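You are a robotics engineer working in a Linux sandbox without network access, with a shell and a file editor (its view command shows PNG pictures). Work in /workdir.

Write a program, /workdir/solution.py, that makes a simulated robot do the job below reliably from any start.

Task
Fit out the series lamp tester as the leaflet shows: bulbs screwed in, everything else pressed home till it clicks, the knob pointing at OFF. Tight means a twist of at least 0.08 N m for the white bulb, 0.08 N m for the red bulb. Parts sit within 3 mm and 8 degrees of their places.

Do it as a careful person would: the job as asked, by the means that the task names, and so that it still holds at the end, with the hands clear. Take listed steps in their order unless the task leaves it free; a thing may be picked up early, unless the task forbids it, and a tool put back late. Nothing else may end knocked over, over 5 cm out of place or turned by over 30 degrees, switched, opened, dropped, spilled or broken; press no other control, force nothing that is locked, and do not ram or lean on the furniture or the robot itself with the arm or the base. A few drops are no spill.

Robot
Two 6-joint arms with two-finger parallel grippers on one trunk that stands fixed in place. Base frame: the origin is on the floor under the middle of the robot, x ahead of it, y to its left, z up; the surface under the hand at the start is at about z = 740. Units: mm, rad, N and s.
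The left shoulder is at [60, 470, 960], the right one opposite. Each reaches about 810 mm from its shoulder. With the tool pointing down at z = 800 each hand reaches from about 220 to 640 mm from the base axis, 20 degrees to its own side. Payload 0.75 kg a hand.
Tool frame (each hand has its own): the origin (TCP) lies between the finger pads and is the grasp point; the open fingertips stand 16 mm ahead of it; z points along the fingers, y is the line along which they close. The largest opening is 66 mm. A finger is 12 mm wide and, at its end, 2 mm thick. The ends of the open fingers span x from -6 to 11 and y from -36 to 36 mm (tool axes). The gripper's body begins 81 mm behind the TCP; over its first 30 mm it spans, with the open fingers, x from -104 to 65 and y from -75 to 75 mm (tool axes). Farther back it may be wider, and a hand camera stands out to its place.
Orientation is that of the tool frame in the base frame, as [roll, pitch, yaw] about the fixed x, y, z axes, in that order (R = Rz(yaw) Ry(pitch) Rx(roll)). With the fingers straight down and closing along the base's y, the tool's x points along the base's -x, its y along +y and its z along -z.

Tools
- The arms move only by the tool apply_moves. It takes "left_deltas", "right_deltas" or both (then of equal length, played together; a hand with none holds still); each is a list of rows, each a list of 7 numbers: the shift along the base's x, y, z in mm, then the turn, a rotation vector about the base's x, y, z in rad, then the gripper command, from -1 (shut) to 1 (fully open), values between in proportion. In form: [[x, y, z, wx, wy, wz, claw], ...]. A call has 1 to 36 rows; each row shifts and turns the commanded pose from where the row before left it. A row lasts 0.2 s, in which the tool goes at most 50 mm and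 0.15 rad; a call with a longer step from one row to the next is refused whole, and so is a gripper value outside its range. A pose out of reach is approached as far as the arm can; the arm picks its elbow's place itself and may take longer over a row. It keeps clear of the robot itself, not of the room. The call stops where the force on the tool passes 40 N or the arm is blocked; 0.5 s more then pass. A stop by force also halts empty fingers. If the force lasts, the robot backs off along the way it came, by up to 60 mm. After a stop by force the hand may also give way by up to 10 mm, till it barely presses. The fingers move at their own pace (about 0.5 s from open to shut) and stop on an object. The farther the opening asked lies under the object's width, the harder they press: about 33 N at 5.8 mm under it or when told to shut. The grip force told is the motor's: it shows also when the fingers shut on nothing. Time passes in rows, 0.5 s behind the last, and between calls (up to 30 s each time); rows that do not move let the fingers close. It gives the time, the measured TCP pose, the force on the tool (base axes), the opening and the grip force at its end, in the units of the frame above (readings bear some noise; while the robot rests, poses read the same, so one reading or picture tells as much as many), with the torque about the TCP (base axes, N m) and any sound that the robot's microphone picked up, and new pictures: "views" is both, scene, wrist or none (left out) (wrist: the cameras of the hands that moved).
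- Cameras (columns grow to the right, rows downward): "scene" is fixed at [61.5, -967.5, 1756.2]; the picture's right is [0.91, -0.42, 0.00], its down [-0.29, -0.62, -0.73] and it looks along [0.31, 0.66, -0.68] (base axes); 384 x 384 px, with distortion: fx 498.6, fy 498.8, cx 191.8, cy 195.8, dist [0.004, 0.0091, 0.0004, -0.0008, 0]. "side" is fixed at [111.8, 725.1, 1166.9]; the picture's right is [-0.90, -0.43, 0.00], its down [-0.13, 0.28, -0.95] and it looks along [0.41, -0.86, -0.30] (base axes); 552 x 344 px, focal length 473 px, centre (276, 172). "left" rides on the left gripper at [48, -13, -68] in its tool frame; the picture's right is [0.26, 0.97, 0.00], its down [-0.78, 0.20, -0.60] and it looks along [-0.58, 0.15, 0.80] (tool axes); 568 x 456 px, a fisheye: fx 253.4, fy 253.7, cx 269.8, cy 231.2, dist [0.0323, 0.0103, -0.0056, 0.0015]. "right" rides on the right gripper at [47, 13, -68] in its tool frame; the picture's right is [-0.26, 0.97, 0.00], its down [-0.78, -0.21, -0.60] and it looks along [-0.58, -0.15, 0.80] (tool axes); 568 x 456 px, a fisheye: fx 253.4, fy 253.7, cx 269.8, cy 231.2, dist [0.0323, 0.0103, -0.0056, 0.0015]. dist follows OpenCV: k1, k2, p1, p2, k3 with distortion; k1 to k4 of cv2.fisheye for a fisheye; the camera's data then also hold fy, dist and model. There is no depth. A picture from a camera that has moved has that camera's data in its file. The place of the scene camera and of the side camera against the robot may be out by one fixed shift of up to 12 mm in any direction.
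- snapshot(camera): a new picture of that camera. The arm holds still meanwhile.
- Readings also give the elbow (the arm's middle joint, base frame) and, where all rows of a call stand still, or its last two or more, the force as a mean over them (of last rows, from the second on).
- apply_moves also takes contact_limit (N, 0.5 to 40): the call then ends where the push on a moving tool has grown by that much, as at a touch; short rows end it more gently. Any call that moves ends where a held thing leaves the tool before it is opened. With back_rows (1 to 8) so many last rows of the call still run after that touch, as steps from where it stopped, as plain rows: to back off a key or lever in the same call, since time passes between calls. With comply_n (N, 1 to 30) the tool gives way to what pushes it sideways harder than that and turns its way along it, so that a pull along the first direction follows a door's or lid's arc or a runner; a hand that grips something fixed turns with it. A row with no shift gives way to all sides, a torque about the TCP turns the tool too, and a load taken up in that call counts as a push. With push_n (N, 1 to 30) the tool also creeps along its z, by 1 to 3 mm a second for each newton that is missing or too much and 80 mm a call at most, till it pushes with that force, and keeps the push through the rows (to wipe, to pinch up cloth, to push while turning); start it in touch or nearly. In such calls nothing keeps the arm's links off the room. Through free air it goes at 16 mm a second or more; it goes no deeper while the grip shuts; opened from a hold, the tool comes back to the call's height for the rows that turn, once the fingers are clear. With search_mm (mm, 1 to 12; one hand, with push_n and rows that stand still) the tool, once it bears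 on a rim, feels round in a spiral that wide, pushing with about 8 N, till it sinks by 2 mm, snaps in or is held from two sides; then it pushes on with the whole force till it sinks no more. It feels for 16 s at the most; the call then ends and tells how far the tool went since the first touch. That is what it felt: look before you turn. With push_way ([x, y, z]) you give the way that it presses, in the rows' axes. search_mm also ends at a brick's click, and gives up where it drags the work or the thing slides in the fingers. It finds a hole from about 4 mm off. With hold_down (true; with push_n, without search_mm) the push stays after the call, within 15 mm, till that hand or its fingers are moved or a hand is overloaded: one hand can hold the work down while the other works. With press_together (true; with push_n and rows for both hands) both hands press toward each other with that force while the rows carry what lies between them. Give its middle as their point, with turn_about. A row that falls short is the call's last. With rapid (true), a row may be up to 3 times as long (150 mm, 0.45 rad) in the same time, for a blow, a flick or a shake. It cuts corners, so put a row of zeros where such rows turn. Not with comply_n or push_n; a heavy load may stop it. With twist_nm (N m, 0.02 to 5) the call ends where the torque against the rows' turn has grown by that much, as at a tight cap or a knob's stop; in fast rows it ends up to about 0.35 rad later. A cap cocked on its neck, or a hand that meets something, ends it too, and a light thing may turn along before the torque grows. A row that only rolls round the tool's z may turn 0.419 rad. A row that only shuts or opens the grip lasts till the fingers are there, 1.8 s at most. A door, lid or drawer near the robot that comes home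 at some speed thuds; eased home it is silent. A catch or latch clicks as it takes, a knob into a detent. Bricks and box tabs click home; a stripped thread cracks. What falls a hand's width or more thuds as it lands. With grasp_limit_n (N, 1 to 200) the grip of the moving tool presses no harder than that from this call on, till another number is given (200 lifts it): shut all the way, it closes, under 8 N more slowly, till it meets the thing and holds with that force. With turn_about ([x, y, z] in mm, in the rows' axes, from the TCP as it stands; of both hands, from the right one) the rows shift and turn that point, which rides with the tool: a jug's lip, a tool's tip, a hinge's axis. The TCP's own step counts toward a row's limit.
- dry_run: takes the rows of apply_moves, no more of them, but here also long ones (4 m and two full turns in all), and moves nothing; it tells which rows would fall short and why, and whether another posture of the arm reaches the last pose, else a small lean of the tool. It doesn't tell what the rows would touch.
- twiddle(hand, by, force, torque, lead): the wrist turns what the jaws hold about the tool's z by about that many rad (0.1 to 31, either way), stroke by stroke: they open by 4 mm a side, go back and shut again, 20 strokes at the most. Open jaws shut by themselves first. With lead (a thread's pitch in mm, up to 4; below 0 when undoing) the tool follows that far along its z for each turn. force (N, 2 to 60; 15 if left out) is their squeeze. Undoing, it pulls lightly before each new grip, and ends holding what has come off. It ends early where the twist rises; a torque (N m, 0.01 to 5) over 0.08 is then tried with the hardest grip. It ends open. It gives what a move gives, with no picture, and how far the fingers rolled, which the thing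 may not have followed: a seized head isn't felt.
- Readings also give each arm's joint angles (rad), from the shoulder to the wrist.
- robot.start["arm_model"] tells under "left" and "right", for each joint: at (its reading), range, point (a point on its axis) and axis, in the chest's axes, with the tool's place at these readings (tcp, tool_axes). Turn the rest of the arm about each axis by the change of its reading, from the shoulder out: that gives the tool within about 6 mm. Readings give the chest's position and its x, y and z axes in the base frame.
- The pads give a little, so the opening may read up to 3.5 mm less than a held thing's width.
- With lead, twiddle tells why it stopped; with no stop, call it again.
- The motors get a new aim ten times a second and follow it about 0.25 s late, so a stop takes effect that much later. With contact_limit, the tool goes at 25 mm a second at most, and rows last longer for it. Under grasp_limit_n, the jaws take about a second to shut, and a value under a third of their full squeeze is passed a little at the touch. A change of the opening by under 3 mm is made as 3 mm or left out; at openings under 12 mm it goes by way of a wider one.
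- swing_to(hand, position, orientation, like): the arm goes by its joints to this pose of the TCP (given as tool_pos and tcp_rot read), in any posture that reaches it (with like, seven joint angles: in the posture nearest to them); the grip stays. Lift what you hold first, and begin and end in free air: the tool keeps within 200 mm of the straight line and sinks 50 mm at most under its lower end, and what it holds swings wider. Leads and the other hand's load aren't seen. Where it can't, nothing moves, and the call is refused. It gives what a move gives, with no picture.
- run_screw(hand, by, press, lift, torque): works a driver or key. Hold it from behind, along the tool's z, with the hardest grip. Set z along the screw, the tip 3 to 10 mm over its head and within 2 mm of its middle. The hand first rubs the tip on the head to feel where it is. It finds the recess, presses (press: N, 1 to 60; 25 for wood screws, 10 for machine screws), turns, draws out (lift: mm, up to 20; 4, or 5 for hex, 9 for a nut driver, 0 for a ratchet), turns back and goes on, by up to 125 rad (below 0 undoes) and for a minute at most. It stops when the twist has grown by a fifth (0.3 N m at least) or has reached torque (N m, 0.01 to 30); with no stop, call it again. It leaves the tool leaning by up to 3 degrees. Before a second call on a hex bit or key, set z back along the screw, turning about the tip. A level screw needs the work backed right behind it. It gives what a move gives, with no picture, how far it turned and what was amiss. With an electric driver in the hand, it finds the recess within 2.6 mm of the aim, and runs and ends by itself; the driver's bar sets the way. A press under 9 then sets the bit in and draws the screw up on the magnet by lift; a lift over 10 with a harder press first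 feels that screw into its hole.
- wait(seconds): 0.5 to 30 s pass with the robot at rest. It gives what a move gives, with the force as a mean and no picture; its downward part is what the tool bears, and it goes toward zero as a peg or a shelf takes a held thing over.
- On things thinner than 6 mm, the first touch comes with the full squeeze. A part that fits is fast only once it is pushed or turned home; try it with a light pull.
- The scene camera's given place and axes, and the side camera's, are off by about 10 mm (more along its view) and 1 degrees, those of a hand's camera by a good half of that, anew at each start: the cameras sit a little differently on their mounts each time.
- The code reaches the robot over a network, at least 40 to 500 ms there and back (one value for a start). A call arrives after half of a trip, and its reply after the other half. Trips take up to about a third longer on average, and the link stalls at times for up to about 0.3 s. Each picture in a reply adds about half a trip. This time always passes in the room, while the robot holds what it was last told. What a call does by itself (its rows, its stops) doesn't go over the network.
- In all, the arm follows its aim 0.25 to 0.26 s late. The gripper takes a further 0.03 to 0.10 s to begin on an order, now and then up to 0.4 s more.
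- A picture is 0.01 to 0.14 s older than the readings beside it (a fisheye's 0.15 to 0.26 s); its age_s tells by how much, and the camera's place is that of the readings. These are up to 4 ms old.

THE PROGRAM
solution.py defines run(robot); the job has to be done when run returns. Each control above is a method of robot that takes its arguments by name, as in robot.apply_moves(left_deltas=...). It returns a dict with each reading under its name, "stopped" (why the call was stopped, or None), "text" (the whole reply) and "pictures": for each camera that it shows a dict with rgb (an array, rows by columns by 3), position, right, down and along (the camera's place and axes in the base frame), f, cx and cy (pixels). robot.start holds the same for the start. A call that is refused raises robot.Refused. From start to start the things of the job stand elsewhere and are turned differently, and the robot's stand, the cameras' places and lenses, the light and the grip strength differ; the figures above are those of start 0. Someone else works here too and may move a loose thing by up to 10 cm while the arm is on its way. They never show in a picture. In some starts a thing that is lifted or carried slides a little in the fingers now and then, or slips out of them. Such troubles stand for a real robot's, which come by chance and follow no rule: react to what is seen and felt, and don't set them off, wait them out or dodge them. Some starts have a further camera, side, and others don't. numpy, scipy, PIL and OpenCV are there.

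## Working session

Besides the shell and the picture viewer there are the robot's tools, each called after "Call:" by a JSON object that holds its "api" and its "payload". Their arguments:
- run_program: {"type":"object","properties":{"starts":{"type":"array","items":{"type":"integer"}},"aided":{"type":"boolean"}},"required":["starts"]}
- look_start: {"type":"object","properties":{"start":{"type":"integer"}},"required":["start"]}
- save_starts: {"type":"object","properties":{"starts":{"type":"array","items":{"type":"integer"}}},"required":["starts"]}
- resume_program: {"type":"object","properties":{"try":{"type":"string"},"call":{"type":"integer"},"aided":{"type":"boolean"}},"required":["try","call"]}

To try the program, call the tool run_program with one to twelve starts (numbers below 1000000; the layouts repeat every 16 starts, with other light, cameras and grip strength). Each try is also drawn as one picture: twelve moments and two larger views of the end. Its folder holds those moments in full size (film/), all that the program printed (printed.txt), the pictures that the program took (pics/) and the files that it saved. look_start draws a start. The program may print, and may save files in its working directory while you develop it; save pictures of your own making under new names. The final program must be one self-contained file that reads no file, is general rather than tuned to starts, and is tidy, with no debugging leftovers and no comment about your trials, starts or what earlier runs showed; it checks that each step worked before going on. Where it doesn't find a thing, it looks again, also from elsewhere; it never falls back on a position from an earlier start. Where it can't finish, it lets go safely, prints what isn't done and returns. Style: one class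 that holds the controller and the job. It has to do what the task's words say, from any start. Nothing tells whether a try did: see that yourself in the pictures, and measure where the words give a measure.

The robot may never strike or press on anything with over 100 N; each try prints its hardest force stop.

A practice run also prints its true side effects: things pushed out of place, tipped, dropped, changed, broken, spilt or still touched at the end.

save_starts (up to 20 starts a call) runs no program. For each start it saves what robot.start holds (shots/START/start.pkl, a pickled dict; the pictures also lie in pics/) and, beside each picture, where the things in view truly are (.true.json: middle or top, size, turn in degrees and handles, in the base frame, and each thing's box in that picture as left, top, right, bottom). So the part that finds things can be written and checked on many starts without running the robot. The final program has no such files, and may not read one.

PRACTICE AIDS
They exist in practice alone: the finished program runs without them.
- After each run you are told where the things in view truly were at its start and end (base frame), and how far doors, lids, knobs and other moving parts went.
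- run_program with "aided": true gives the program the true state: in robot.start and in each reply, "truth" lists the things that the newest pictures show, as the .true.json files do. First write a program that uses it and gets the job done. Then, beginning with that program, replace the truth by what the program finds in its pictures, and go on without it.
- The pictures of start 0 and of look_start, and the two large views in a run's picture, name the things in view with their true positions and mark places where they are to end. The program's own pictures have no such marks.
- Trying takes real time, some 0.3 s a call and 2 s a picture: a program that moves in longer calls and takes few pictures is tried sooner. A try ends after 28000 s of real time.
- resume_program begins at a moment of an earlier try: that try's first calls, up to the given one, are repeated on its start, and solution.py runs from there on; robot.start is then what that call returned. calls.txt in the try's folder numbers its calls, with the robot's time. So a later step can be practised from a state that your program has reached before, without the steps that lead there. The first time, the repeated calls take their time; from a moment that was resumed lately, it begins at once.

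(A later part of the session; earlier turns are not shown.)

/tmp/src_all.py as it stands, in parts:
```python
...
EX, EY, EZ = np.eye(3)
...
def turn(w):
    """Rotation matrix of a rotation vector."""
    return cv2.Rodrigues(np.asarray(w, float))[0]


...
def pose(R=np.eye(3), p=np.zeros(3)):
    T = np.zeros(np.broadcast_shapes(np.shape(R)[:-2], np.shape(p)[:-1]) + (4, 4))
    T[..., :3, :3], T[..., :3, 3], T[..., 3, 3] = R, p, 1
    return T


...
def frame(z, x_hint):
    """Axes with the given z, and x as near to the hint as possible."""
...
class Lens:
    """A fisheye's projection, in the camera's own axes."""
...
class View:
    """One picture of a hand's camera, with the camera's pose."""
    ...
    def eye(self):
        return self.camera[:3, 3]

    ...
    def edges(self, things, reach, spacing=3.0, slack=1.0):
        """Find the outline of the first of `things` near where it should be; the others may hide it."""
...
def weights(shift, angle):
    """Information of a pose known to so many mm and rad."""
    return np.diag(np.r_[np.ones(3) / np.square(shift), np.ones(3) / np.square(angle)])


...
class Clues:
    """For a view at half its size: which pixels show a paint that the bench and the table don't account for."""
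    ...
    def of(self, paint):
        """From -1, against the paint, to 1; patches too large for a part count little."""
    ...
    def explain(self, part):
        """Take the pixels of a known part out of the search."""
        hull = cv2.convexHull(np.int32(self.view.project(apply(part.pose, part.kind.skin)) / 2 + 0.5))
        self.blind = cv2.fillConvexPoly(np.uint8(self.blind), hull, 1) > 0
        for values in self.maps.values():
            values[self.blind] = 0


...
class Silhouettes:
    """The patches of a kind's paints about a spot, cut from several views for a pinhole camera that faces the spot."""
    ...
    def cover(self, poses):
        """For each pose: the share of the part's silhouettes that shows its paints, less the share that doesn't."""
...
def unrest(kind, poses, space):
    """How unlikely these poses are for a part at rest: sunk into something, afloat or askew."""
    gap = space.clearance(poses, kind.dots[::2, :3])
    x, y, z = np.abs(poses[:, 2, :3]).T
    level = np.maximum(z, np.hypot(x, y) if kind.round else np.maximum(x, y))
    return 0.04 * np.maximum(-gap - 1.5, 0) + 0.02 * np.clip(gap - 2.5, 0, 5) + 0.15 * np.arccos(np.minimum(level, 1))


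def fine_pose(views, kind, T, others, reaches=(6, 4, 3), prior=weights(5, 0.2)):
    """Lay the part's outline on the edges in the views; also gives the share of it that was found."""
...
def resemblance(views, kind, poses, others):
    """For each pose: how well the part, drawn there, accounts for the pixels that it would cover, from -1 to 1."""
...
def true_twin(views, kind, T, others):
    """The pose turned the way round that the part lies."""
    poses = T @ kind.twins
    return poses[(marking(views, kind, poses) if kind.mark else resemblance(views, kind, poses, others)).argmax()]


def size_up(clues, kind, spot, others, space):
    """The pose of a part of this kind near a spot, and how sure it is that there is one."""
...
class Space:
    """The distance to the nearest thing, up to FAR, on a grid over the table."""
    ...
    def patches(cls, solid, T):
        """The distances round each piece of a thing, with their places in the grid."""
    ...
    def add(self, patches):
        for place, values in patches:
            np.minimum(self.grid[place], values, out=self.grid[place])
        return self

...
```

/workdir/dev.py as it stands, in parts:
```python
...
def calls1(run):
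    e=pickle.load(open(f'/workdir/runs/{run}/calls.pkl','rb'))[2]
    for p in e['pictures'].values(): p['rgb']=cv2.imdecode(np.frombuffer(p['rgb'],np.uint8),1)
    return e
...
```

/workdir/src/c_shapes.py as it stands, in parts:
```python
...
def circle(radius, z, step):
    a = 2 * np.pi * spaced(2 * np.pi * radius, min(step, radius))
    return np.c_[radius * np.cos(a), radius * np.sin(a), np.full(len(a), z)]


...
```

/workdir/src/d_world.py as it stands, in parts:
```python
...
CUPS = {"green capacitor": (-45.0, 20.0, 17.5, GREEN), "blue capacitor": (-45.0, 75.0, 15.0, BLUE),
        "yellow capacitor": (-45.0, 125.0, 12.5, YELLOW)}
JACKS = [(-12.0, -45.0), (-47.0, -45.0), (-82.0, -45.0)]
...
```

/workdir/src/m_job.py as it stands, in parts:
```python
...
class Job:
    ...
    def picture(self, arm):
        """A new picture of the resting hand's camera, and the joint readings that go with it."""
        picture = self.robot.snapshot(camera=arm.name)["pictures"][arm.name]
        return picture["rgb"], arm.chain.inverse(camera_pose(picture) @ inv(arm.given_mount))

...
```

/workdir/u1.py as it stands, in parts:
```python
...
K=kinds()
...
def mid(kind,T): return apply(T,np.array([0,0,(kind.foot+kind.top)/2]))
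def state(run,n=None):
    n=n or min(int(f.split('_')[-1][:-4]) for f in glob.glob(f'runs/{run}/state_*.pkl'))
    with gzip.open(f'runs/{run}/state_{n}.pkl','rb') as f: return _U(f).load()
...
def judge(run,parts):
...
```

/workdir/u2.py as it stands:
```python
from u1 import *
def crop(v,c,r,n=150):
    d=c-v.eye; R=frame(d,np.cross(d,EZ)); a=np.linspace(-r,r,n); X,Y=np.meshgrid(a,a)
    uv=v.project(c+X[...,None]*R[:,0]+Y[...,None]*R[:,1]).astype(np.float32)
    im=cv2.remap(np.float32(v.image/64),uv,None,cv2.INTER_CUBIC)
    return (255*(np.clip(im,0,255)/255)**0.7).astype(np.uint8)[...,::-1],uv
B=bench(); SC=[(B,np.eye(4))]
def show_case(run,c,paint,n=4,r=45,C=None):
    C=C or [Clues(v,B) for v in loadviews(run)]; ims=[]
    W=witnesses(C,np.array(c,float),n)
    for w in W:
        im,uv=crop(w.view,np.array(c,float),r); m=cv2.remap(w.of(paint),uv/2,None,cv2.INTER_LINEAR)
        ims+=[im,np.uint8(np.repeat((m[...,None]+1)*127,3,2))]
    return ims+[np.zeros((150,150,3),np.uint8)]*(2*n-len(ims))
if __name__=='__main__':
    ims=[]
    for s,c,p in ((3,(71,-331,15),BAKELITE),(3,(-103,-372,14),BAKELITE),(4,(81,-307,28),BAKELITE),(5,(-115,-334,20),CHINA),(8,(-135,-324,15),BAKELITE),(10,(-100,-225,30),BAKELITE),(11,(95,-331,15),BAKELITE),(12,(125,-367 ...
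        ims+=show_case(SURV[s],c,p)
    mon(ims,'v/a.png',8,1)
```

Call:
{"api": "run_program", "payload": {"starts": [16,19,20,21,24,26,27,28], "aided": true}}

```text
start 16: the program ran to its end; ended at 362 s after 172 calls; force stops 0; side effects: none; picture: runs/023_start16/film.png
truly, at the start (base frame, mm): white bulb middle [590.0, 219.0, 769.0], turned 25.0 degrees; red bulb middle [674.0, 241.0, 768.0], turned 176.0 degrees; china fuse carrier middle [670.0, -437.0, 757.0], turned -90.0 degrees; china fuse carrier middle [630.0, -365.0, 768.0], turned -90.0 degrees; yellow test capacitor middle [476.0, 186.0, 762.0], turned -76.0 degrees; blue test capacitor middle [415.0, 66.0, 760.0], turned 128.0 degrees; green test capacitor middle [389.0, 131.0, 757.0], turned 4.0 degrees; black shorting link middle [625.0, -310.0, 768.0], turned 12.0 degrees; black shorting link middle [444.0, -431.0, 753.0], turned -1.0 degrees; black shorting link middle [598.0, -407.0, 755.0], turned 175.0 degrees; regulator knob middle [501.0, -359.0, 758.0], turned -144.0 degrees; orange neon lens middle [526.0, -438.0, 748.0], turned 96.0 degrees; series lamp tester middle [560.0, -65.0, 782.0], turned -90.0 degrees; tester job board middle [560.0, -65.0, 753.0], turned -90.0 degrees
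truly, at the end (base frame, mm): white bulb middle [590.0, 219.0, 769.0], turned 25.0 degrees; red bulb middle [674.0, 241.0, 768.0], turned 176.0 degrees; china fuse carrier middle [670.0, -437.0, 757.0], turned -90.0 degrees; china fuse carrier middle [630.0, -365.0, 768.0], turned -90.0 degrees; yellow test capacitor middle [476.0, 186.0, 762.0], turned -76.0 degrees; blue test capacitor middle [415.0, 66.0, 760.0], turned 128.0 degrees; green test capacitor middle [389.0, 131.0, 757.0], turned 4.0 degrees; black shorting link middle [625.0, -310.0, 768.0], turned 12.0 degrees; black shorting link middle [444.0, -431.0, 753.0], turned -1.0 degrees; black shorting link middle [598.0, -407.0, 755.0], turned 175.0 degrees; regulator knob middle [501.0, -359.0, 758.0], turned -144.0 degrees; orange neon lens middle [526.0, -438.0, 748.0], turned 96.0 degrees; yellow duster middle [622.0, 456.0, 764.0], its own corners [[674.0, 423.0, 741.0], [706.0, 523.0, 747.0], [615.0, 536.0, 770.0], [549.0, 311.0, 749.0]], 21% lying open; tester leaflet middle [836.0, 9.0, 873.0], turned -91.0 degrees; series lamp tester middle [560.0, -65.0, 782.0], turned -90.0 degrees; tester job board middle [560.0, -65.0, 753.0], turned -90.0 degrees

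start 19: the program ran to its end; ended at 373 s after 171 calls; force stops 0; side effects: none; picture: runs/023_start19/film.png
truly, at the start (base frame, mm): white bulb middle [585.0, 310.0, 786.0], turned -90.0 degrees; red bulb middle [676.0, 488.0, 760.0], turned -93.0 degrees; china fuse carrier middle [664.0, -146.0, 757.0], turned 18.0 degrees; china fuse carrier middle [516.0, -213.0, 760.0], turned 127.0 degrees; yellow test capacitor middle [324.0, 317.0, 752.0], turned -119.0 degrees; blue test capacitor middle [319.0, 233.0, 755.0], turned -86.0 degrees; green test capacitor middle [535.0, 416.0, 767.0], turned 28.0 degrees; black shorting link middle [581.0, -247.0, 755.0], turned 87.0 degrees; black shorting link middle [650.0, -207.0, 751.0], turned 11.0 degrees; black shorting link middle [387.0, -171.0, 755.0], turned -2.0 degrees; regulator knob middle [407.0, -287.0, 754.0], turned 97.0 degrees; orange neon lens middle [518.0, -312.0, 750.0], turned 116.0 degrees; series lamp tester middle [510.0, 85.0, 782.0], turned -90.0 degrees; tester job board middle [510.0, 85.0, 753.0], turned -90.0 degrees; blue work t-shirt middle [477.0, -412.0, 784.0], its own corners (two of the hem, then the upper outer ends) [[383.0, -420.0, 743.0], [487.0, -394.0, 742.0], [396.0, -537.0, 752.0], [409.0, -353.0, 741.0]], the middle of its top edge [586.0, -444.0, 744.0], 12% lying open
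truly, at the end (base frame, mm): white bulb middle [585.0, 310.0, 786.0], turned -90.0 degrees; red bulb middle [676.0, 488.0, 760.0], turned -93.0 degrees; china fuse carrier middle [664.0, -146.0, 757.0], turned 18.0 degrees; china fuse carrier middle [516.0, -213.0, 760.0], turned 127.0 degrees; yellow test capacitor middle [324.0, 317.0, 752.0], turned -119.0 degrees; blue test capacitor middle [319.0, 233.0, 755.0], turned -86.0 degrees; green test capacitor middle [535.0, 416.0, 767.0], turned 28.0 degrees; black shorting link middle [581.0, -247.0, 755.0], turned 87.0 degrees; black shorting link middle [650.0, -207.0, 751.0], turned 11.0 degrees; black shorting link middle [387.0, -171.0, 755.0], turned -2.0 degrees; regulator knob middle [407.0, -287.0, 754.0], turned 97.0 degrees; orange neon lens middle [518.0, -312.0, 750.0], turned 116.0 degrees; yellow duster middle [572.0, 606.0, 764.0], its own corners [[624.0, 573.0, 741.0], [656.0, 673.0, 747.0], [565.0, 686.0, 770.0], [499.0, 461.0, 749.0]], 21% lying open; tester leaflet middle [759.0, 109.0, 873.0], turned -92.0 degrees; series lamp tester middle [510.0, 85.0, 782.0], turned -90.0 degrees; tester job board middle [510.0, 85.0, 753.0], turned -90.0 degrees

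start 20: the program ran to its end; ended at 413 s after 173 calls; force stops 0; side effects: none; picture: runs/023_start20/film.png
truly, at the start (base frame, mm): white bulb middle [595.0, 302.0, 768.0], turned 135.0 degrees; red bulb middle [590.0, 369.0, 768.0], turned 165.0 degrees; china fuse carrier middle [680.0, -227.0, 760.0], turned 4.0 degrees; china fuse carrier middle [711.0, -288.0, 752.0], turned 16.0 degrees; yellow test capacitor middle [366.0, 241.0, 753.0], turned 18.0 degrees; blue test capacitor middle [492.0, 298.0, 764.0], turned -100.0 degrees; green test capacitor middle [417.0, 385.0, 762.0], turned 130.0 degrees; black shorting link middle [641.0, -272.0, 768.0], turned 65.0 degrees; black shorting link middle [488.0, -344.0, 751.0], turned -98.0 degrees; black shorting link middle [433.0, -268.0, 755.0], turned 141.0 degrees; regulator knob middle [547.0, -315.0, 758.0], turned -109.0 degrees; orange neon lens middle [475.0, -296.0, 757.0], turned -102.0 degrees; series lamp tester middle [560.0, 35.0, 782.0], turned -90.0 degrees; tester job board middle [560.0, 35.0, 753.0], turned -90.0 degrees; blue work t-shirt middle [527.0, -462.0, 784.0], its own corners (two of the hem, then the upper outer ends) [[434.0, -470.0, 743.0], [537.0, -444.0, 742.0], [446.0, -587.0, 752.0], [459.0, -403.0, 741.0]], the middle of its top edge [636.0, -493.0, 744.0], 12% lying open
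truly, at the end (base frame, mm): white bulb middle [595.0, 302.0, 768.0], turned 135.0 degrees; red bulb middle [590.0, 369.0, 768.0], turned 165.0 degrees; china fuse carrier middle [680.0, -227.0, 760.0], turned 4.0 degrees; china fuse carrier middle [711.0, -288.0, 752.0], turned 16.0 degrees; yellow test capacitor middle [366.0, 241.0, 753.0], turned 18.0 degrees; blue test capacitor middle [492.0, 298.0, 764.0], turned -100.0 degrees; green test capacitor middle [417.0, 385.0, 762.0], turned 130.0 degrees; black shorting link middle [641.0, -272.0, 768.0], turned 63.0 degrees; black shorting link middle [488.0, -344.0, 751.0], turned -98.0 degrees; black shorting link middle [433.0, -268.0, 755.0], turned 141.0 degrees; regulator knob middle [547.0, -315.0, 758.0], turned -109.0 degrees; orange neon lens middle [475.0, -296.0, 757.0], turned -102.0 degrees; yellow duster middle [622.0, 556.0, 764.0], its own corners [[674.0, 523.0, 741.0], [706.0, 623.0, 747.0], [615.0, 636.0, 770.0], [549.0, 411.0, 749.0]], 21% lying open; series lamp tester middle [560.0, 35.0, 782.0], turned -90.0 degrees; tester job board middle [560.0, 35.0, 753.0], turned -90.0 degrees; blue work t-shirt middle [527.0, -462.0, 784.0], its own corners (two of the hem, then the upper outer ends) [[434.0, -470.0, 743.0], [537.0, -444.0, 742.0], [446.0, -587.0, 752.0], [459.0, -403.0, 741.0]], the middle of its top edge [636.0, -493.0, 744.0], 12% lying open

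start 21: the program ran to its end; ended at 371 s after 161 calls; force stops 0; side effects: none; picture: runs/023_start21/film.png
truly, at the start (base frame, mm): white bulb middle [585.0, 160.0, 786.0], turned -90.0 degrees; red bulb middle [546.0, 232.0, 769.0], turned 93.0 degrees; china fuse carrier middle [602.0, -425.0, 760.0], turned -110.0 degrees; china fuse carrier middle [395.0, -399.0, 760.0], turned -170.0 degrees; yellow test capacitor middle [344.0, 167.0, 752.0], turned 47.0 degrees; blue test capacitor middle [272.0, 294.0, 755.0], turned -178.0 degrees; green test capacitor middle [344.0, 105.0, 757.0], turned -35.0 degrees; black shorting link middle [561.0, -325.0, 755.0], turned -106.0 degrees; black shorting link middle [377.0, -338.0, 753.0], turned -10.0 degrees; black shorting link middle [472.0, -347.0, 755.0], turned 0.0 degrees; regulator knob middle [450.0, -436.0, 754.0], turned 148.0 degrees; orange neon lens middle [446.0, -379.0, 757.0], turned 147.0 degrees; series lamp tester middle [510.0, -65.0, 782.0], turned -90.0 degrees; tester job board middle [510.0, -65.0, 753.0], turned -90.0 degrees; blue work t-shirt middle [477.0, -562.0, 784.0], its own corners (two of the hem, then the upper outer ends) [[383.0, -570.0, 743.0], [487.0, -544.0, 742.0], [396.0, -687.0, 752.0], [409.0, -503.0, 741.0]], the middle of its top edge [586.0, -594.0, 744.0], 12% lying open
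truly, at the end (base frame, mm): white bulb middle [585.0, 160.0, 786.0], turned -90.0 degrees; red bulb middle [546.0, 232.0, 769.0], turned 93.0 degrees; china fuse carrier middle [602.0, -425.0, 760.0], turned -110.0 degrees; china fuse carrier middle [395.0, -399.0, 760.0], turned -170.0 degrees; yellow test capacitor middle [344.0, 167.0, 752.0], turned 47.0 degrees; blue test capacitor middle [272.0, 294.0, 755.0], turned -178.0 degrees; green test capacitor middle [344.0, 105.0, 757.0], turned -35.0 degrees; black shorting link middle [561.0, -325.0, 755.0], turned -106.0 degrees; black shorting link middle [377.0, -338.0, 753.0], turned -10.0 degrees; black shorting link middle [472.0, -347.0, 755.0], turned 0.0 degrees; regulator knob middle [450.0, -436.0, 754.0], turned 148.0 degrees; orange neon lens middle [446.0, -379.0, 757.0], turned 147.0 degrees; yellow duster middle [572.0, 456.0, 764.0], its own corners [[624.0, 423.0, 741.0], [656.0, 523.0, 747.0], [565.0, 536.0, 770.0], [499.0, 311.0, 749.0]], 21% lying open; series lamp tester middle [510.0, -65.0, 782.0], turned -90.0 degrees; tester job board middle [510.0, -65.0, 753.0], turned -90.0 degrees; blue work t-shirt middle [477.0, -562.0, 784.0], its own corners (two of the hem, then the upper outer ends) [[383.0, -570.0, 743.0], [487.0, -544.0, 742.0], [396.0, -687.0, 752.0], [409.0, -503.0, 741.0]], the middle of its top edge [586.0, -594.0, 744.0], 12% lying open

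start 24: the program ran to its end; ended at 354 s after 163 calls; force stops 0; side effects: none; picture: runs/023_start24/film.png
truly, at the start (base frame, mm): white bulb middle [609.0, 260.0, 769.0], turned -27.0 degrees; red bulb middle [699.0, 239.0, 762.0], turned -65.0 degrees; china fuse carrier middle [573.0, -261.0, 760.0], turned 162.0 degrees; china fuse carrier middle [493.0, -286.0, 760.0], turned -102.0 degrees; yellow test capacitor middle [445.0, 232.0, 761.0], turned 68.0 degrees; blue test capacitor middle [387.0, 202.0, 755.0], turned -178.0 degrees; green test capacitor middle [383.0, 128.0, 757.0], turned 108.0 degrees; black shorting link middle [512.0, -361.0, 755.0], turned 0.0 degrees; black shorting link middle [711.0, -321.0, 746.0], turned -84.0 degrees; black shorting link middle [681.0, -380.0, 755.0], turned 22.0 degrees; regulator knob middle [425.0, -339.0, 755.0], turned -71.0 degrees; orange neon lens middle [436.0, -268.0, 757.0], turned 91.0 degrees; series lamp tester middle [560.0, -15.0, 782.0], turned -90.0 degrees; tester job board middle [560.0, -15.0, 753.0], turned -90.0 degrees; blue work t-shirt middle [527.0, -512.0, 784.0], its own corners (two of the hem, then the upper outer ends) [[433.0, -520.0, 743.0], [537.0, -494.0, 742.0], [446.0, -637.0, 752.0], [459.0, -453.0, 741.0]], the middle of its top edge [636.0, -544.0, 744.0], 12% lying open
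truly, at the end (base frame, mm): white bulb middle [609.0, 260.0, 769.0], turned -27.0 degrees; red bulb middle [699.0, 239.0, 762.0], turned -65.0 degrees; china fuse carrier middle [573.0, -261.0, 760.0], turned 162.0 degrees; china fuse carrier middle [493.0, -286.0, 760.0], turned -102.0 degrees; yellow test capacitor middle [445.0, 232.0, 761.0], turned 68.0 degrees; blue test capacitor middle [387.0, 202.0, 755.0], turned -178.0 degrees; green test capacitor middle [383.0, 128.0, 757.0], turned 108.0 degrees; black shorting link middle [512.0, -361.0, 755.0], turned 0.0 degrees; black shorting link middle [711.0, -321.0, 746.0], turned -84.0 degrees; black shorting link middle [681.0, -380.0, 755.0], turned 22.0 degrees; regulator knob middle [425.0, -339.0, 755.0], turned -71.0 degrees; orange neon lens middle [436.0, -268.0, 757.0], turned 91.0 degrees; series lamp tester middle [560.0, -15.0, 782.0], turned -90.0 degrees; tester job board middle [560.0, -15.0, 753.0], turned -90.0 degrees; yellow duster middle [622.0, 506.0, 764.0], its own corners [[674.0, 473.0, 741.0], [706.0, 573.0, 747.0], [615.0, 586.0, 770.0], [549.0, 361.0, 749.0]], 21% lying open; tester leaflet middle [818.0, -46.0, 873.0], turned -86.0 degrees

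start 26: the program ran to its end; ended at 445 s after 169 calls; force stops 0; side effects: none; picture: runs/023_start26/film.png
truly, at the start (base frame, mm): white bulb middle [690.0, 140.0, 760.0], turned 120.0 degrees; red bulb middle [585.0, 240.0, 786.0], turned -90.0 degrees; china fuse carrier middle [461.0, -428.0, 760.0], turned -90.0 degrees; china fuse carrier middle [578.0, -434.0, 758.0], turned -90.0 degrees; yellow test capacitor middle [468.0, 174.0, 761.0], turned 24.0 degrees; blue test capacitor middle [359.0, 127.0, 755.0], turned 71.0 degrees; green test capacitor middle [337.0, 241.0, 757.0], turned -54.0 degrees; black shorting link middle [362.0, -337.0, 746.0], turned 162.0 degrees; black shorting link middle [514.0, -291.0, 770.0], turned 98.0 degrees; black shorting link middle [410.0, -290.0, 770.0], turned -90.0 degrees; regulator knob middle [485.0, -370.0, 758.0], turned -90.0 degrees; orange neon lens middle [540.0, -346.0, 757.0], turned -142.0 degrees; series lamp tester middle [510.0, -65.0, 782.0], turned -90.0 degrees; tester job board middle [510.0, -65.0, 753.0], turned -90.0 degrees; blue work t-shirt middle [477.0, -562.0, 784.0], its own corners (two of the hem, then the upper outer ends) [[383.0, -570.0, 743.0], [487.0, -544.0, 742.0], [396.0, -687.0, 752.0], [409.0, -503.0, 741.0]], the middle of its top edge [586.0, -594.0, 744.0], 12% lying open
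truly, at the end (base frame, mm): white bulb middle [690.0, 140.0, 760.0], turned 120.0 degrees; red bulb middle [585.0, 240.0, 786.0], turned -90.0 degrees; china fuse carrier middle [461.0, -428.0, 760.0], turned -90.0 degrees; china fuse carrier middle [578.0, -434.0, 758.0], turned -90.0 degrees; yellow test capacitor middle [468.0, 174.0, 761.0], turned 24.0 degrees; blue test capacitor middle [359.0, 127.0, 755.0], turned 71.0 degrees; green test capacitor middle [337.0, 241.0, 757.0], turned -54.0 degrees; black shorting link middle [362.0, -337.0, 746.0], turned 162.0 degrees; black shorting link middle [514.0, -291.0, 770.0], turned 98.0 degrees; black shorting link middle [410.0, -290.0, 770.0], turned -90.0 degrees; regulator knob middle [485.0, -370.0, 758.0], turned -90.0 degrees; orange neon lens middle [540.0, -346.0, 757.0], turned -142.0 degrees; yellow duster middle [572.0, 456.0, 764.0], its own corners [[624.0, 423.0, 741.0], [656.0, 523.0, 747.0], [565.0, 536.0, 770.0], [499.0, 311.0, 749.0]], 21% lying open; series lamp tester middle [510.0, -65.0, 782.0], turned -90.0 degrees; tester job board middle [510.0, -65.0, 753.0], turned -90.0 degrees; blue work t-shirt middle [477.0, -563.0, 783.0], its own corners (two of the hem, then the upper outer ends) [[383.0, -570.0, 743.0], [487.0, -544.0, 742.0], [396.0, -687.0, 752.0], [409.0, -503.0, 741.0]], the middle of its top edge [586.0, -594.0, 744.0], 12% lying open

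start 27: the program ran to its end; ended at 403 s after 171 calls; force stops 0; side effects: none; picture: runs/023_start27/film.png
truly, at the start (base frame, mm): white bulb middle [574.0, 332.0, 768.0], turned 177.0 degrees; red bulb middle [749.0, 302.0, 760.0], turned 106.0 degrees; china fuse carrier middle [630.0, -140.0, 768.0], turned -90.0 degrees; china fuse carrier middle [473.0, -165.0, 774.0], turned 115.0 degrees; yellow test capacitor middle [368.0, 448.0, 753.0], turned -36.0 degrees; blue test capacitor middle [486.0, 330.0, 764.0], turned -107.0 degrees; green test capacitor middle [324.0, 482.0, 758.0], turned -10.0 degrees; black shorting link middle [453.0, -257.0, 755.0], turned 7.0 degrees; black shorting link middle [655.0, -246.0, 755.0], turned 87.0 degrees; black shorting link middle [445.0, -182.0, 755.0], turned 24.0 degrees; regulator knob middle [583.0, -248.0, 758.0], turned -40.0 degrees; orange neon lens middle [638.0, -286.0, 748.0], turned 165.0 degrees; series lamp tester middle [560.0, 85.0, 782.0], turned -90.0 degrees; tester job board middle [560.0, 85.0, 753.0], turned -90.0 degrees; blue work t-shirt middle [527.0, -412.0, 784.0], its own corners (two of the hem, then the upper outer ends) [[433.0, -420.0, 743.0], [537.0, -394.0, 742.0], [446.0, -537.0, 752.0], [459.0, -353.0, 741.0]], the middle of its top edge [636.0, -444.0, 744.0], 12% lying open
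truly, at the end (base frame, mm): white bulb middle [574.0, 332.0, 768.0], turned 177.0 degrees; red bulb middle [749.0, 302.0, 760.0], turned 106.0 degrees; china fuse carrier middle [630.0, -140.0, 768.0], turned -90.0 degrees; china fuse carrier middle [473.0, -165.0, 774.0], turned 115.0 degrees; yellow test capacitor middle [368.0, 448.0, 753.0], turned -36.0 degrees; blue test capacitor middle [486.0, 330.0, 764.0], turned -107.0 degrees; green test capacitor middle [324.0, 482.0, 758.0], turned -10.0 degrees; black shorting link middle [453.0, -257.0, 755.0], turned 7.0 degrees; black shorting link middle [655.0, -246.0, 755.0], turned 87.0 degrees; black shorting link middle [445.0, -182.0, 755.0], turned 24.0 degrees; regulator knob middle [583.0, -248.0, 758.0], turned -40.0 degrees; orange neon lens middle [638.0, -286.0, 748.0], turned 165.0 degrees; yellow duster middle [622.0, 606.0, 764.0], its own corners [[674.0, 573.0, 741.0], [706.0, 673.0, 747.0], [615.0, 686.0, 770.0], [549.0, 461.0, 749.0]], 21% lying open; blue work t-shirt middle [529.0, -398.0, 778.0], its own corners (two of the hem, then the upper outer ends) [[433.0, -420.0, 742.0], [537.0, -393.0, 741.0], [467.0, -546.0, 754.0], [459.0, -353.0, 741.0]], the middle of its top edge [637.0, -444.0, 744.0], 13% lying open

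start 28: the program ran to its end; ended at 366 s after 162 calls; force stops 0; side effects: none; picture: runs/023_start28/film.png
truly, at the start (base frame, mm): white bulb middle [585.0, 360.0, 786.0], turned -90.0 degrees; red bulb middle [521.0, 452.0, 769.0], turned -165.0 degrees; china fuse carrier middle [418.0, -236.0, 757.0], turned -90.0 degrees; china fuse carrier middle [579.0, -208.0, 760.0], turned -57.0 degrees; yellow test capacitor middle [360.0, 507.0, 752.0], turned -146.0 degrees; blue test capacitor middle [351.0, 422.0, 755.0], turned -176.0 degrees; green test capacitor middle [277.0, 402.0, 758.0], turned 146.0 degrees; black shorting link middle [524.0, -120.0, 755.0], turned 51.0 degrees; black shorting link middle [635.0, -232.0, 749.0], turned 18.0 degrees; black shorting link middle [389.0, -127.0, 755.0], turned 45.0 degrees; regulator knob middle [485.0, -170.0, 758.0], turned -90.0 degrees; orange neon lens middle [630.0, -178.0, 757.0], turned 110.0 degrees; series lamp tester middle [510.0, 135.0, 782.0], turned -90.0 degrees; tester job board middle [510.0, 135.0, 753.0], turned -90.0 degrees; blue work t-shirt middle [477.0, -362.0, 784.0], its own corners (two of the hem, then the upper outer ends) [[383.0, -370.0, 743.0], [487.0, -344.0, 742.0], [396.0, -487.0, 752.0], [409.0, -303.0, 741.0]], the middle of its top edge [586.0, -394.0, 744.0], 12% lying open
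truly, at the end (base frame, mm): white bulb middle [585.0, 360.0, 786.0], turned -90.0 degrees; red bulb middle [521.0, 452.0, 769.0], turned -165.0 degrees; china fuse carrier middle [418.0, -236.0, 757.0], turned -90.0 degrees; china fuse carrier middle [579.0, -208.0, 760.0], turned -57.0 degrees; yellow test capacitor middle [360.0, 507.0, 752.0], turned -146.0 degrees; blue test capacitor middle [351.0, 422.0, 755.0], turned -176.0 degrees; green test capacitor middle [277.0, 402.0, 758.0], turned 146.0 degrees; black shorting link middle [524.0, -120.0, 755.0], turned 51.0 degrees; black shorting link middle [635.0, -232.0, 749.0], turned 18.0 degrees; black shorting link middle [389.0, -127.0, 755.0], turned 45.0 degrees; regulator knob middle [485.0, -170.0, 758.0], turned -90.0 degrees; orange neon lens middle [630.0, -178.0, 757.0], turned 110.0 degrees; yellow duster middle [572.0, 656.0, 764.0], its own corners [[624.0, 623.0, 741.0], [656.0, 723.0, 747.0], [565.0, 736.0, 770.0], [499.0, 511.0, 749.0]], 21% lying open; series lamp tester middle [510.0, 135.0, 782.0], turned -90.0 degrees; tester job board middle [510.0, 135.0, 753.0], turned -90.0 degrees; dark running coil middle [465.0, -570.0, 774.0], turned 0.0 degrees
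```

```bash
cd /workdir
cat > u4.py <<'E'
from u2 import *
CLOSE=['023_start%d'%i for i in (16,19,20,21,24,26,27,28)]
def closes(run):
    lens={h:Lens(p) for h,p in calls1(run)['pictures'].items() if h in('left','right')}
    with open(f'runs/{run}/close.pkl','rb') as g:
        while True:
            try: k,m,t,V=pickle.load(g)
            except EOFError: return
            W=[]
            for h,png,cam,f,gain,found in V:
                v=View(cv2.imdecode(np.frombuffer(png,np.uint8),1),lens[h],cam,np.unpackbits(f).reshape(456,568),gain); v.found=found; W.append(v)
            yield k,m,t,W
FIX=Space(); FIX.add(Space.patches(B,np.eye(4)))
def err(kind,T,m,t):
    if T is None: return 'none'
    if t is None: return 'FALSE'
    d=np.linalg.norm(mid(kind,T)-m); e=np.degrees(np.arccos(T[2,2]))-t['tilt']
    return '' if d<3.5 and abs(e)<12 else '!(%.0f,%.0f/%d)'%(d,e,t['tilt'])
if __name__=='__main__':
  rng=np.random.default_rng(0)
  for run in CLOSE[int(sys.argv[1])::2]:
    job=state(run); print(run,judge(run,job.parts)); o=[]
    for k,m,t,W in closes(run):
        others=[p for p in job.parts if np.linalg.norm(mid(p.kind,p.pose)-m)>18]; C=[Clues(v,B) for v in W]
        for p in others:
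            for c in C: c.explain(p)
        spot=m+rng.normal(size=3)*2; s=k[:6]+':'
        for n in range(2,len(C)+1):
            S=[(*size_up(C[:n],kind,spot,SC+[p.thing for p in others],FIX),kind) for kind in K.values() if kind.paint==K[k].paint]
            S.sort(key=lambda e:-e[1]); T,sure,kind=S[0]
            s+=' %.0f'%(100*sure)+('' if kind.name==k else '<%s>'%kind.name)+err(kind,T,m,t)
            if sure>0.3 and not err(kind,T,m,t): break
        o.append(s)
    print('   ',' | '.join(o),flush=True)
E
(python3 u4.py 0 > /tmp/o0 2>&1 & python3 u4.py 1 > /tmp/o1 2>&1; wait; cat /tmp/o0 /tmp/o1)
```

```text
023_start16 MISS link [  65. -245.   28.]/0; lens off 2,177/0; FALSE link [187. 129.  18.]
    lens: 42 | fuse: 43 | link: 35 | link: 35 | fuse: 55 | knob: 25 24 21 | link: 16 11 15 | link: 8FALSE 8FALSE 8FALSE | blue c: 54 | green : 42 | yellow: 32 | white : 43 | red bu: 29 30
023_start20 fuse off 8,-46/64; MISS link [  81. -307.   28.]/0; FALSE link [ 172. -169.    6.]
    link: 13<knob>!(5,80/90) 28 25 | knob: 32 | lens: 30 | fuse: 63 | link: 27 22 25 | link: 34 | fuse: 58 | link: 6FALSE 8FALSE 8FALSE | yellow: 59 | blue c: 31 | white : 43 | red bu: 20 26 | green : 32!(1,-23/102) 35
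023_start24 knob off 2,145/25
    link: 34 | link: 10!(7,-68/90) 17 23 | knob: 27!(2,65/25) 34 | link: 46 | fuse: 68 | lens: 49 | fuse: 64 | green : 59 | blue c: 41 | yellow: 43 | red bu: 43 | white : 56
023_start27 MISS link [  95. -331.   15.]/90; MISS knob [  23. -333.   18.]/0; FALSE knob [-106. -349.   13.]; FALSE link [190. -80.  14.]
    lens: 37 | link: 38 | knob: 19 17 16 | link: 30 | link: 39 | fuse: 64 | fuse: 80 | link: 8FALSE 8FALSE 8FALSE | red bu: 42 | blue c: 55 | white : 43 | yellow: 51 | green : 26 34
023_start19 fuse off 7,-84/90; MISS link [  71. -332.   15.]/90; MISS knob [-103. -372.   14.]/21; lens off 2,-126/139; FALSE knob [-124. -262.   15.]; FALSE link [162. -79.   7.]
    lens: 31!(2,-53/139) 26!(2,28/139) 28!(1,-63/139) | knob: 21 23!(2,-12/21) 25 | link: 46 | fuse: 53 | link: 41 | link: 45 | fuse: 63 | link: 0<knob>none 2FALSE 4FALSE | blue c: 61 | white : 63 | yellow: 37 | green : 26 24 | red bu: 38
023_start21 
    knob: 20!(8,-17/23) 14!(2,-16/23) 17!(3,-12/23) | fuse: 40 | fuse: 62 | lens: 54 | link: 31 | link: 35 | link: 43 | green : 35 | white : 56 | yellow: 56 | red bu: 17 22 | blue c: 61
023_start26 MISS link [-100. -225.   30.]/0; FALSE link [166.  18.  17.]
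    fuse: 35 | fuse: 44 | knob: 25 22 23 | lens: 49 | link: 40 | link: 12 22 19 | link: 9 10 15 | link: 5FALSE 4FALSE 1FALSE | blue c: 51 | white : 3<fuse>!(4,-76/78) 15 | yellow: 12 19 | red bu: 37 | green : 61
023_start28 
    fuse: 14!(2,-31/104) 10!(2,-27/104) 22 | link: 45 | fuse: 51 | lens: 59 | knob: 19 19 21 | link: 41 | link: 35 | white : 65 | green : 38 | blue c: 47 | red bu: 23 23 | yellow: 51
```

```bash
cd /workdir; cat > u5.py <<'E'
from u4 import *
def case(run,k,near):
    job=state(run)
    for kk,m,t,W in closes(run):
        if kk==k and np.linalg.norm(m[:2]-near[:2])<25: break
    others=[p for p in job.parts if np.linalg.norm(mid(p.kind,p.pose)-m)>18]; C=[Clues(v,B) for v in W]
    for p in others:
        for c in C: c.explain(p)
    return m,t,W,C,SC+[p.thing for p in others]
def overlay(v,kind,T,others,m,r=35,n=200):
    im,uv=crop(v,m,r,n); im=im.copy()
    if T is not None:
        e=v.edges([(kind.solid,T)]+others,2,1.5); d=m-v.eye; R=frame(d,np.cross(d,EZ)); w=e.P-v.eye
        p=(w@R[:,:2])/(w@R[:,2:])*np.linalg.norm(d)
        for u in (p+r)/(2*r)*(n-1): cv2.circle(im,(int(round(u[0])),int(round(u[1]))),0,(255,0,255),-1)
    return im,uv
if __name__=='__main__':
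  ims=[]
  for run,k,near in (('023_start19','lens',(8,-397)),('023_start26','link',(-100,-225)),('023_start16','link',(65,-245)),('023_start26','white bulb',(180,205)),('023_start26','yellow capacitor',(-42,239)),('023_start21','knob',(-60,-371))):
    m,t,W,C,others=case(run,k,np.array(near)); kind=K[k]
    T,sure=size_up(C,kind,m,others,FIX); row=[]
    for c in C:
        im,uv=overlay(c.view,kind,T,others,m,45 if 'bulb' in k or 'cap' in k else 22 if k=='lens' else 35); mp=cv2.remap(c.of(kind.paint),uv/2,None,cv2.INTER_LINEAR)
        row+=[im,np.uint8(np.repeat((mp[...,None]+1)*127,3,2))]
    ims+=row+[np.zeros((200,200,3),np.uint8)]*(8-len(row))
  mon(ims,'v/a.png',8,1)
E
python3 u5.py
```

```text
(no output)
```

View /workdir/v/a.png

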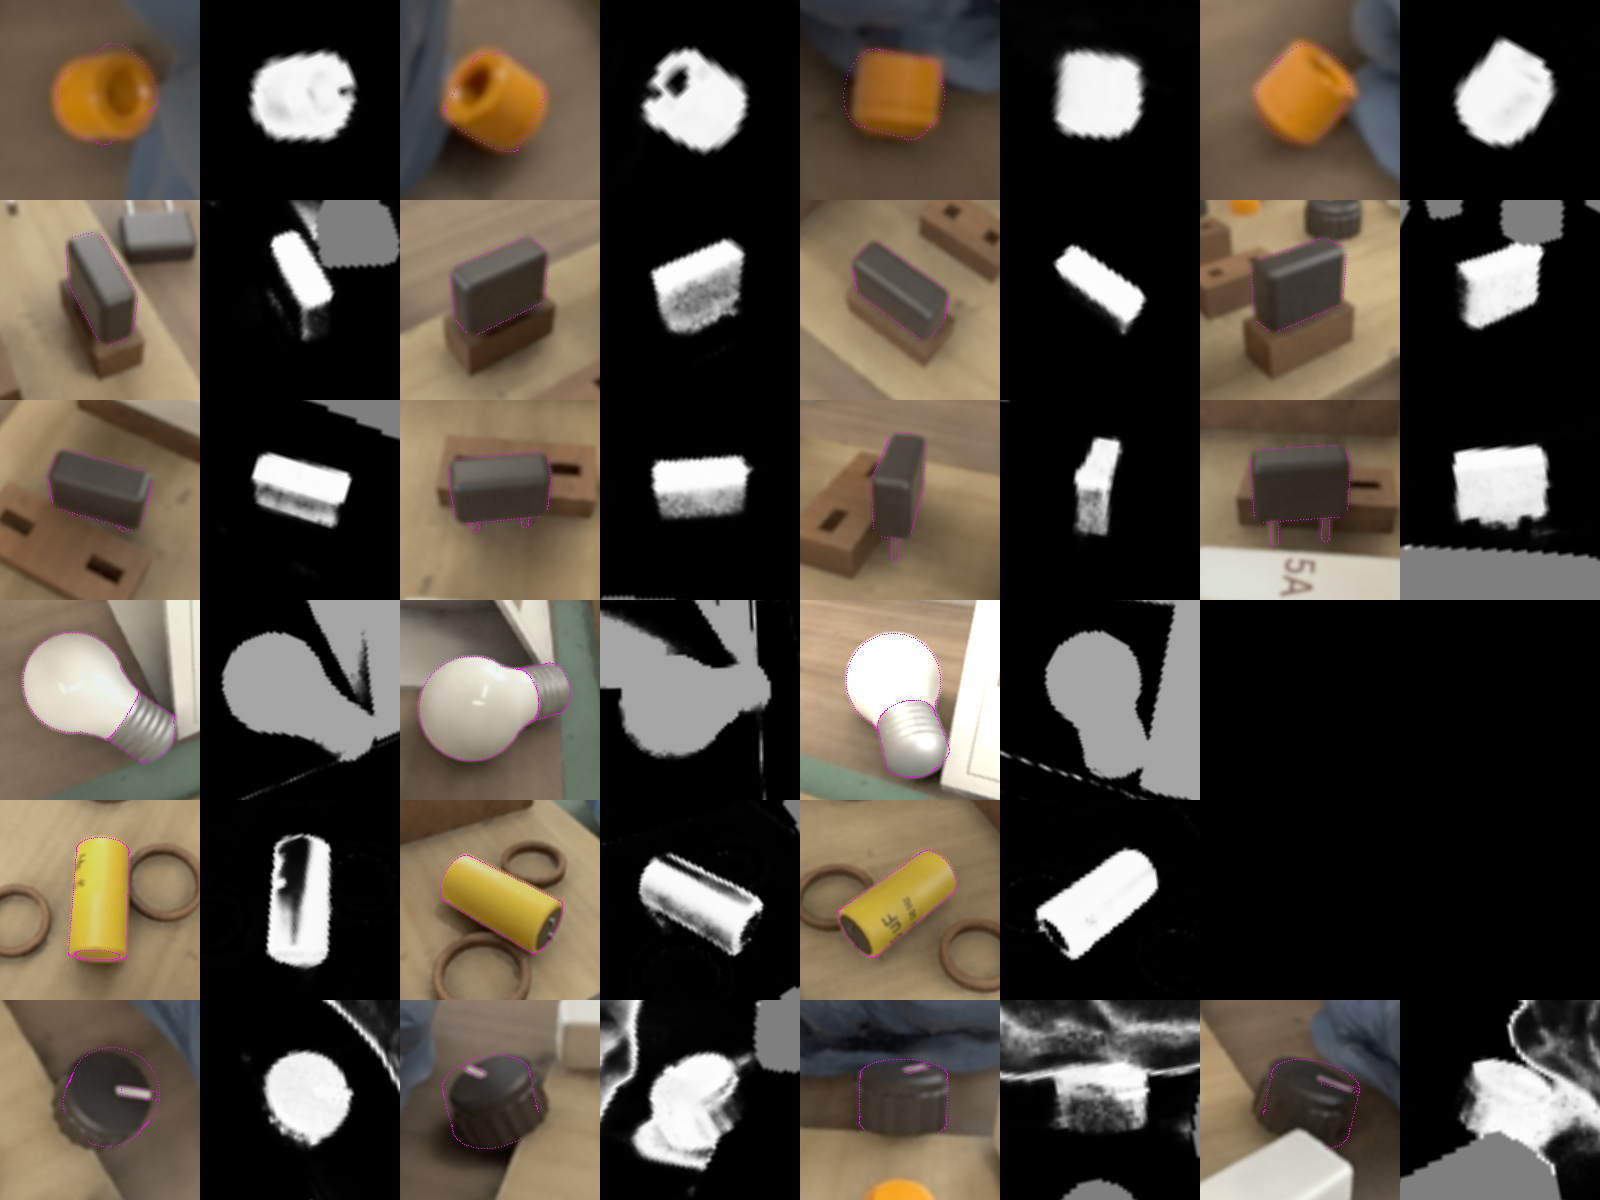

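```bash
cd /workdir; cat > u6.py <<'E'
from u5 import *
import time
rng=np.random.default_rng(0)
for run,k,near in (('023_start19','lens',(8,-397)),('023_start21','knob',(-60,-371)),('023_start19','knob',(-103,-372)),('023_start26','link',(-100,-225)),('023_start16','link',(65,-245)),('023_start16','link',(187,129)),('023_start20','link',(172,-169)),('023_start27','link',(190,-80)),('023_start28','fuse',(-92,-371))):
    m,t,W,C,others=case(run,k,np.array(near)); kind=K[k]; t0=time.time()
    T0,sure=size_up(C,kind,m,others,FIX); t1=time.time(); R=[]
    S=Silhouettes(C,kind,m)
    for i in range(40):
        T=T0 if i==0 else pose(Rotation.random(random_state=i).as_matrix() if i%2 else turn(rng.normal(size=3)*0.3)@T0[:3,:3],T0[:3,3])
        T,f=fine_pose(W,kind,T,others,(8,5),weights(5,0.5)); T,f=fine_pose(W,kind,true_twin(W,kind,T,others),others,(4,3),weights(5,0.5))
        R.append((f,resemblance(W,kind,T[None],others)[0],unrest(kind,T[None],FIX)[0],S.cover(T[None])[0],np.degrees(np.arccos(T[2,2])),np.linalg.norm(mid(kind,T)-m),i))
    print(run,k,t and t['tilt'],'sure %.2f'%sure,'t %.1f %.2f'%(t1-t0,(time.time()-t1)/40)); R=np.array(R); print('  ',R[0]); print(R[np.argsort(-R[:,0]*R[:,1])[:2]])
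E
python3 u6.py
```

```text
023_start19 lens 139 sure 0.28 t 0.1 0.03
   [ 0.42  0.76  0.04  0.68 74.34  1.03  0.  ]
[[  0.63   0.8    0.11   0.59 138.71   0.89  13.  ]
 [  0.63   0.8    0.11   0.6  138.73   0.86  23.  ]]
023_start21 knob 23 sure 0.14 t 0.1 0.04
   [ 0.5   0.47  0.05  0.54 20.61  1.14  0.  ]
[[ 0.5   0.47  0.05  0.53 20.64  1.12 38.  ]
 [ 0.5   0.47  0.05  0.54 20.45  1.22 21.  ]]
023_start19 knob 21 sure 0.25 t 0.1 0.04
   [ 0.46  0.66  0.06  0.89 22.78  1.49  0.  ]
[[ 0.46  0.66  0.06  0.9  23.07  1.47  5.  ]
 [ 0.46  0.66  0.06  0.89 22.65  1.48 30.  ]]
023_start26 link 0 sure 0.15 t 0.1 0.05
   [0.57 0.26 0.   0.01 1.04 0.37 0.  ]
[[ 0.57  0.26  0.    0.01  1.04  0.38 38.  ]
 [ 0.57  0.26  0.    0.06  1.05  0.37  5.  ]]
023_start16 link 0 sure 0.15 t 0.1 0.05
   [0.45 0.35 0.   0.17 0.56 0.1  0.  ]
[[ 0.46  0.35  0.    0.17  0.81  0.16 29.  ]
 [ 0.45  0.35  0.    0.17  0.58  0.1  34.  ]]
023_start16 link None sure 0.08 t 0.2 0.05
   [  0.21   0.52   0.11   0.44 161.23   9.99   0.  ]
[[  0.21   0.55   0.1    0.45 156.37  10.17  28.  ]
 [  0.22   0.54   0.1    0.44 158.07   9.57  22.  ]]
023_start20 link None sure 0.08 t 0.2 0.05
   [  0.17   0.68   0.02   0.28 176.92  12.39   0.  ]
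[[  0.2    0.64   0.05   0.2  167.86  13.46  20.  ]
 [  0.2    0.64   0.05   0.19 168.04  13.52  21.  ]]
023_start27 link None sure 0.03 t 0.2 0.05
   [  0.14   0.32   0.19   0.38 175.36  12.08   0.  ]
[[  0.25   0.59   0.53   0.35 139.66  17.16   4.  ]
 [  0.23   0.57   0.43   0.34 148.5   17.85  22.  ]]
023_start28 fuse 104 sure 0.22 t 0.2 0.06
   [  0.52   0.47   0.04   0.3  102.8    1.11   0.  ]
[[  0.52   0.47   0.04   0.3  102.79   1.1    8.  ]
 [  0.52   0.47   0.04   0.3  102.79   1.1   24.  ]]
```

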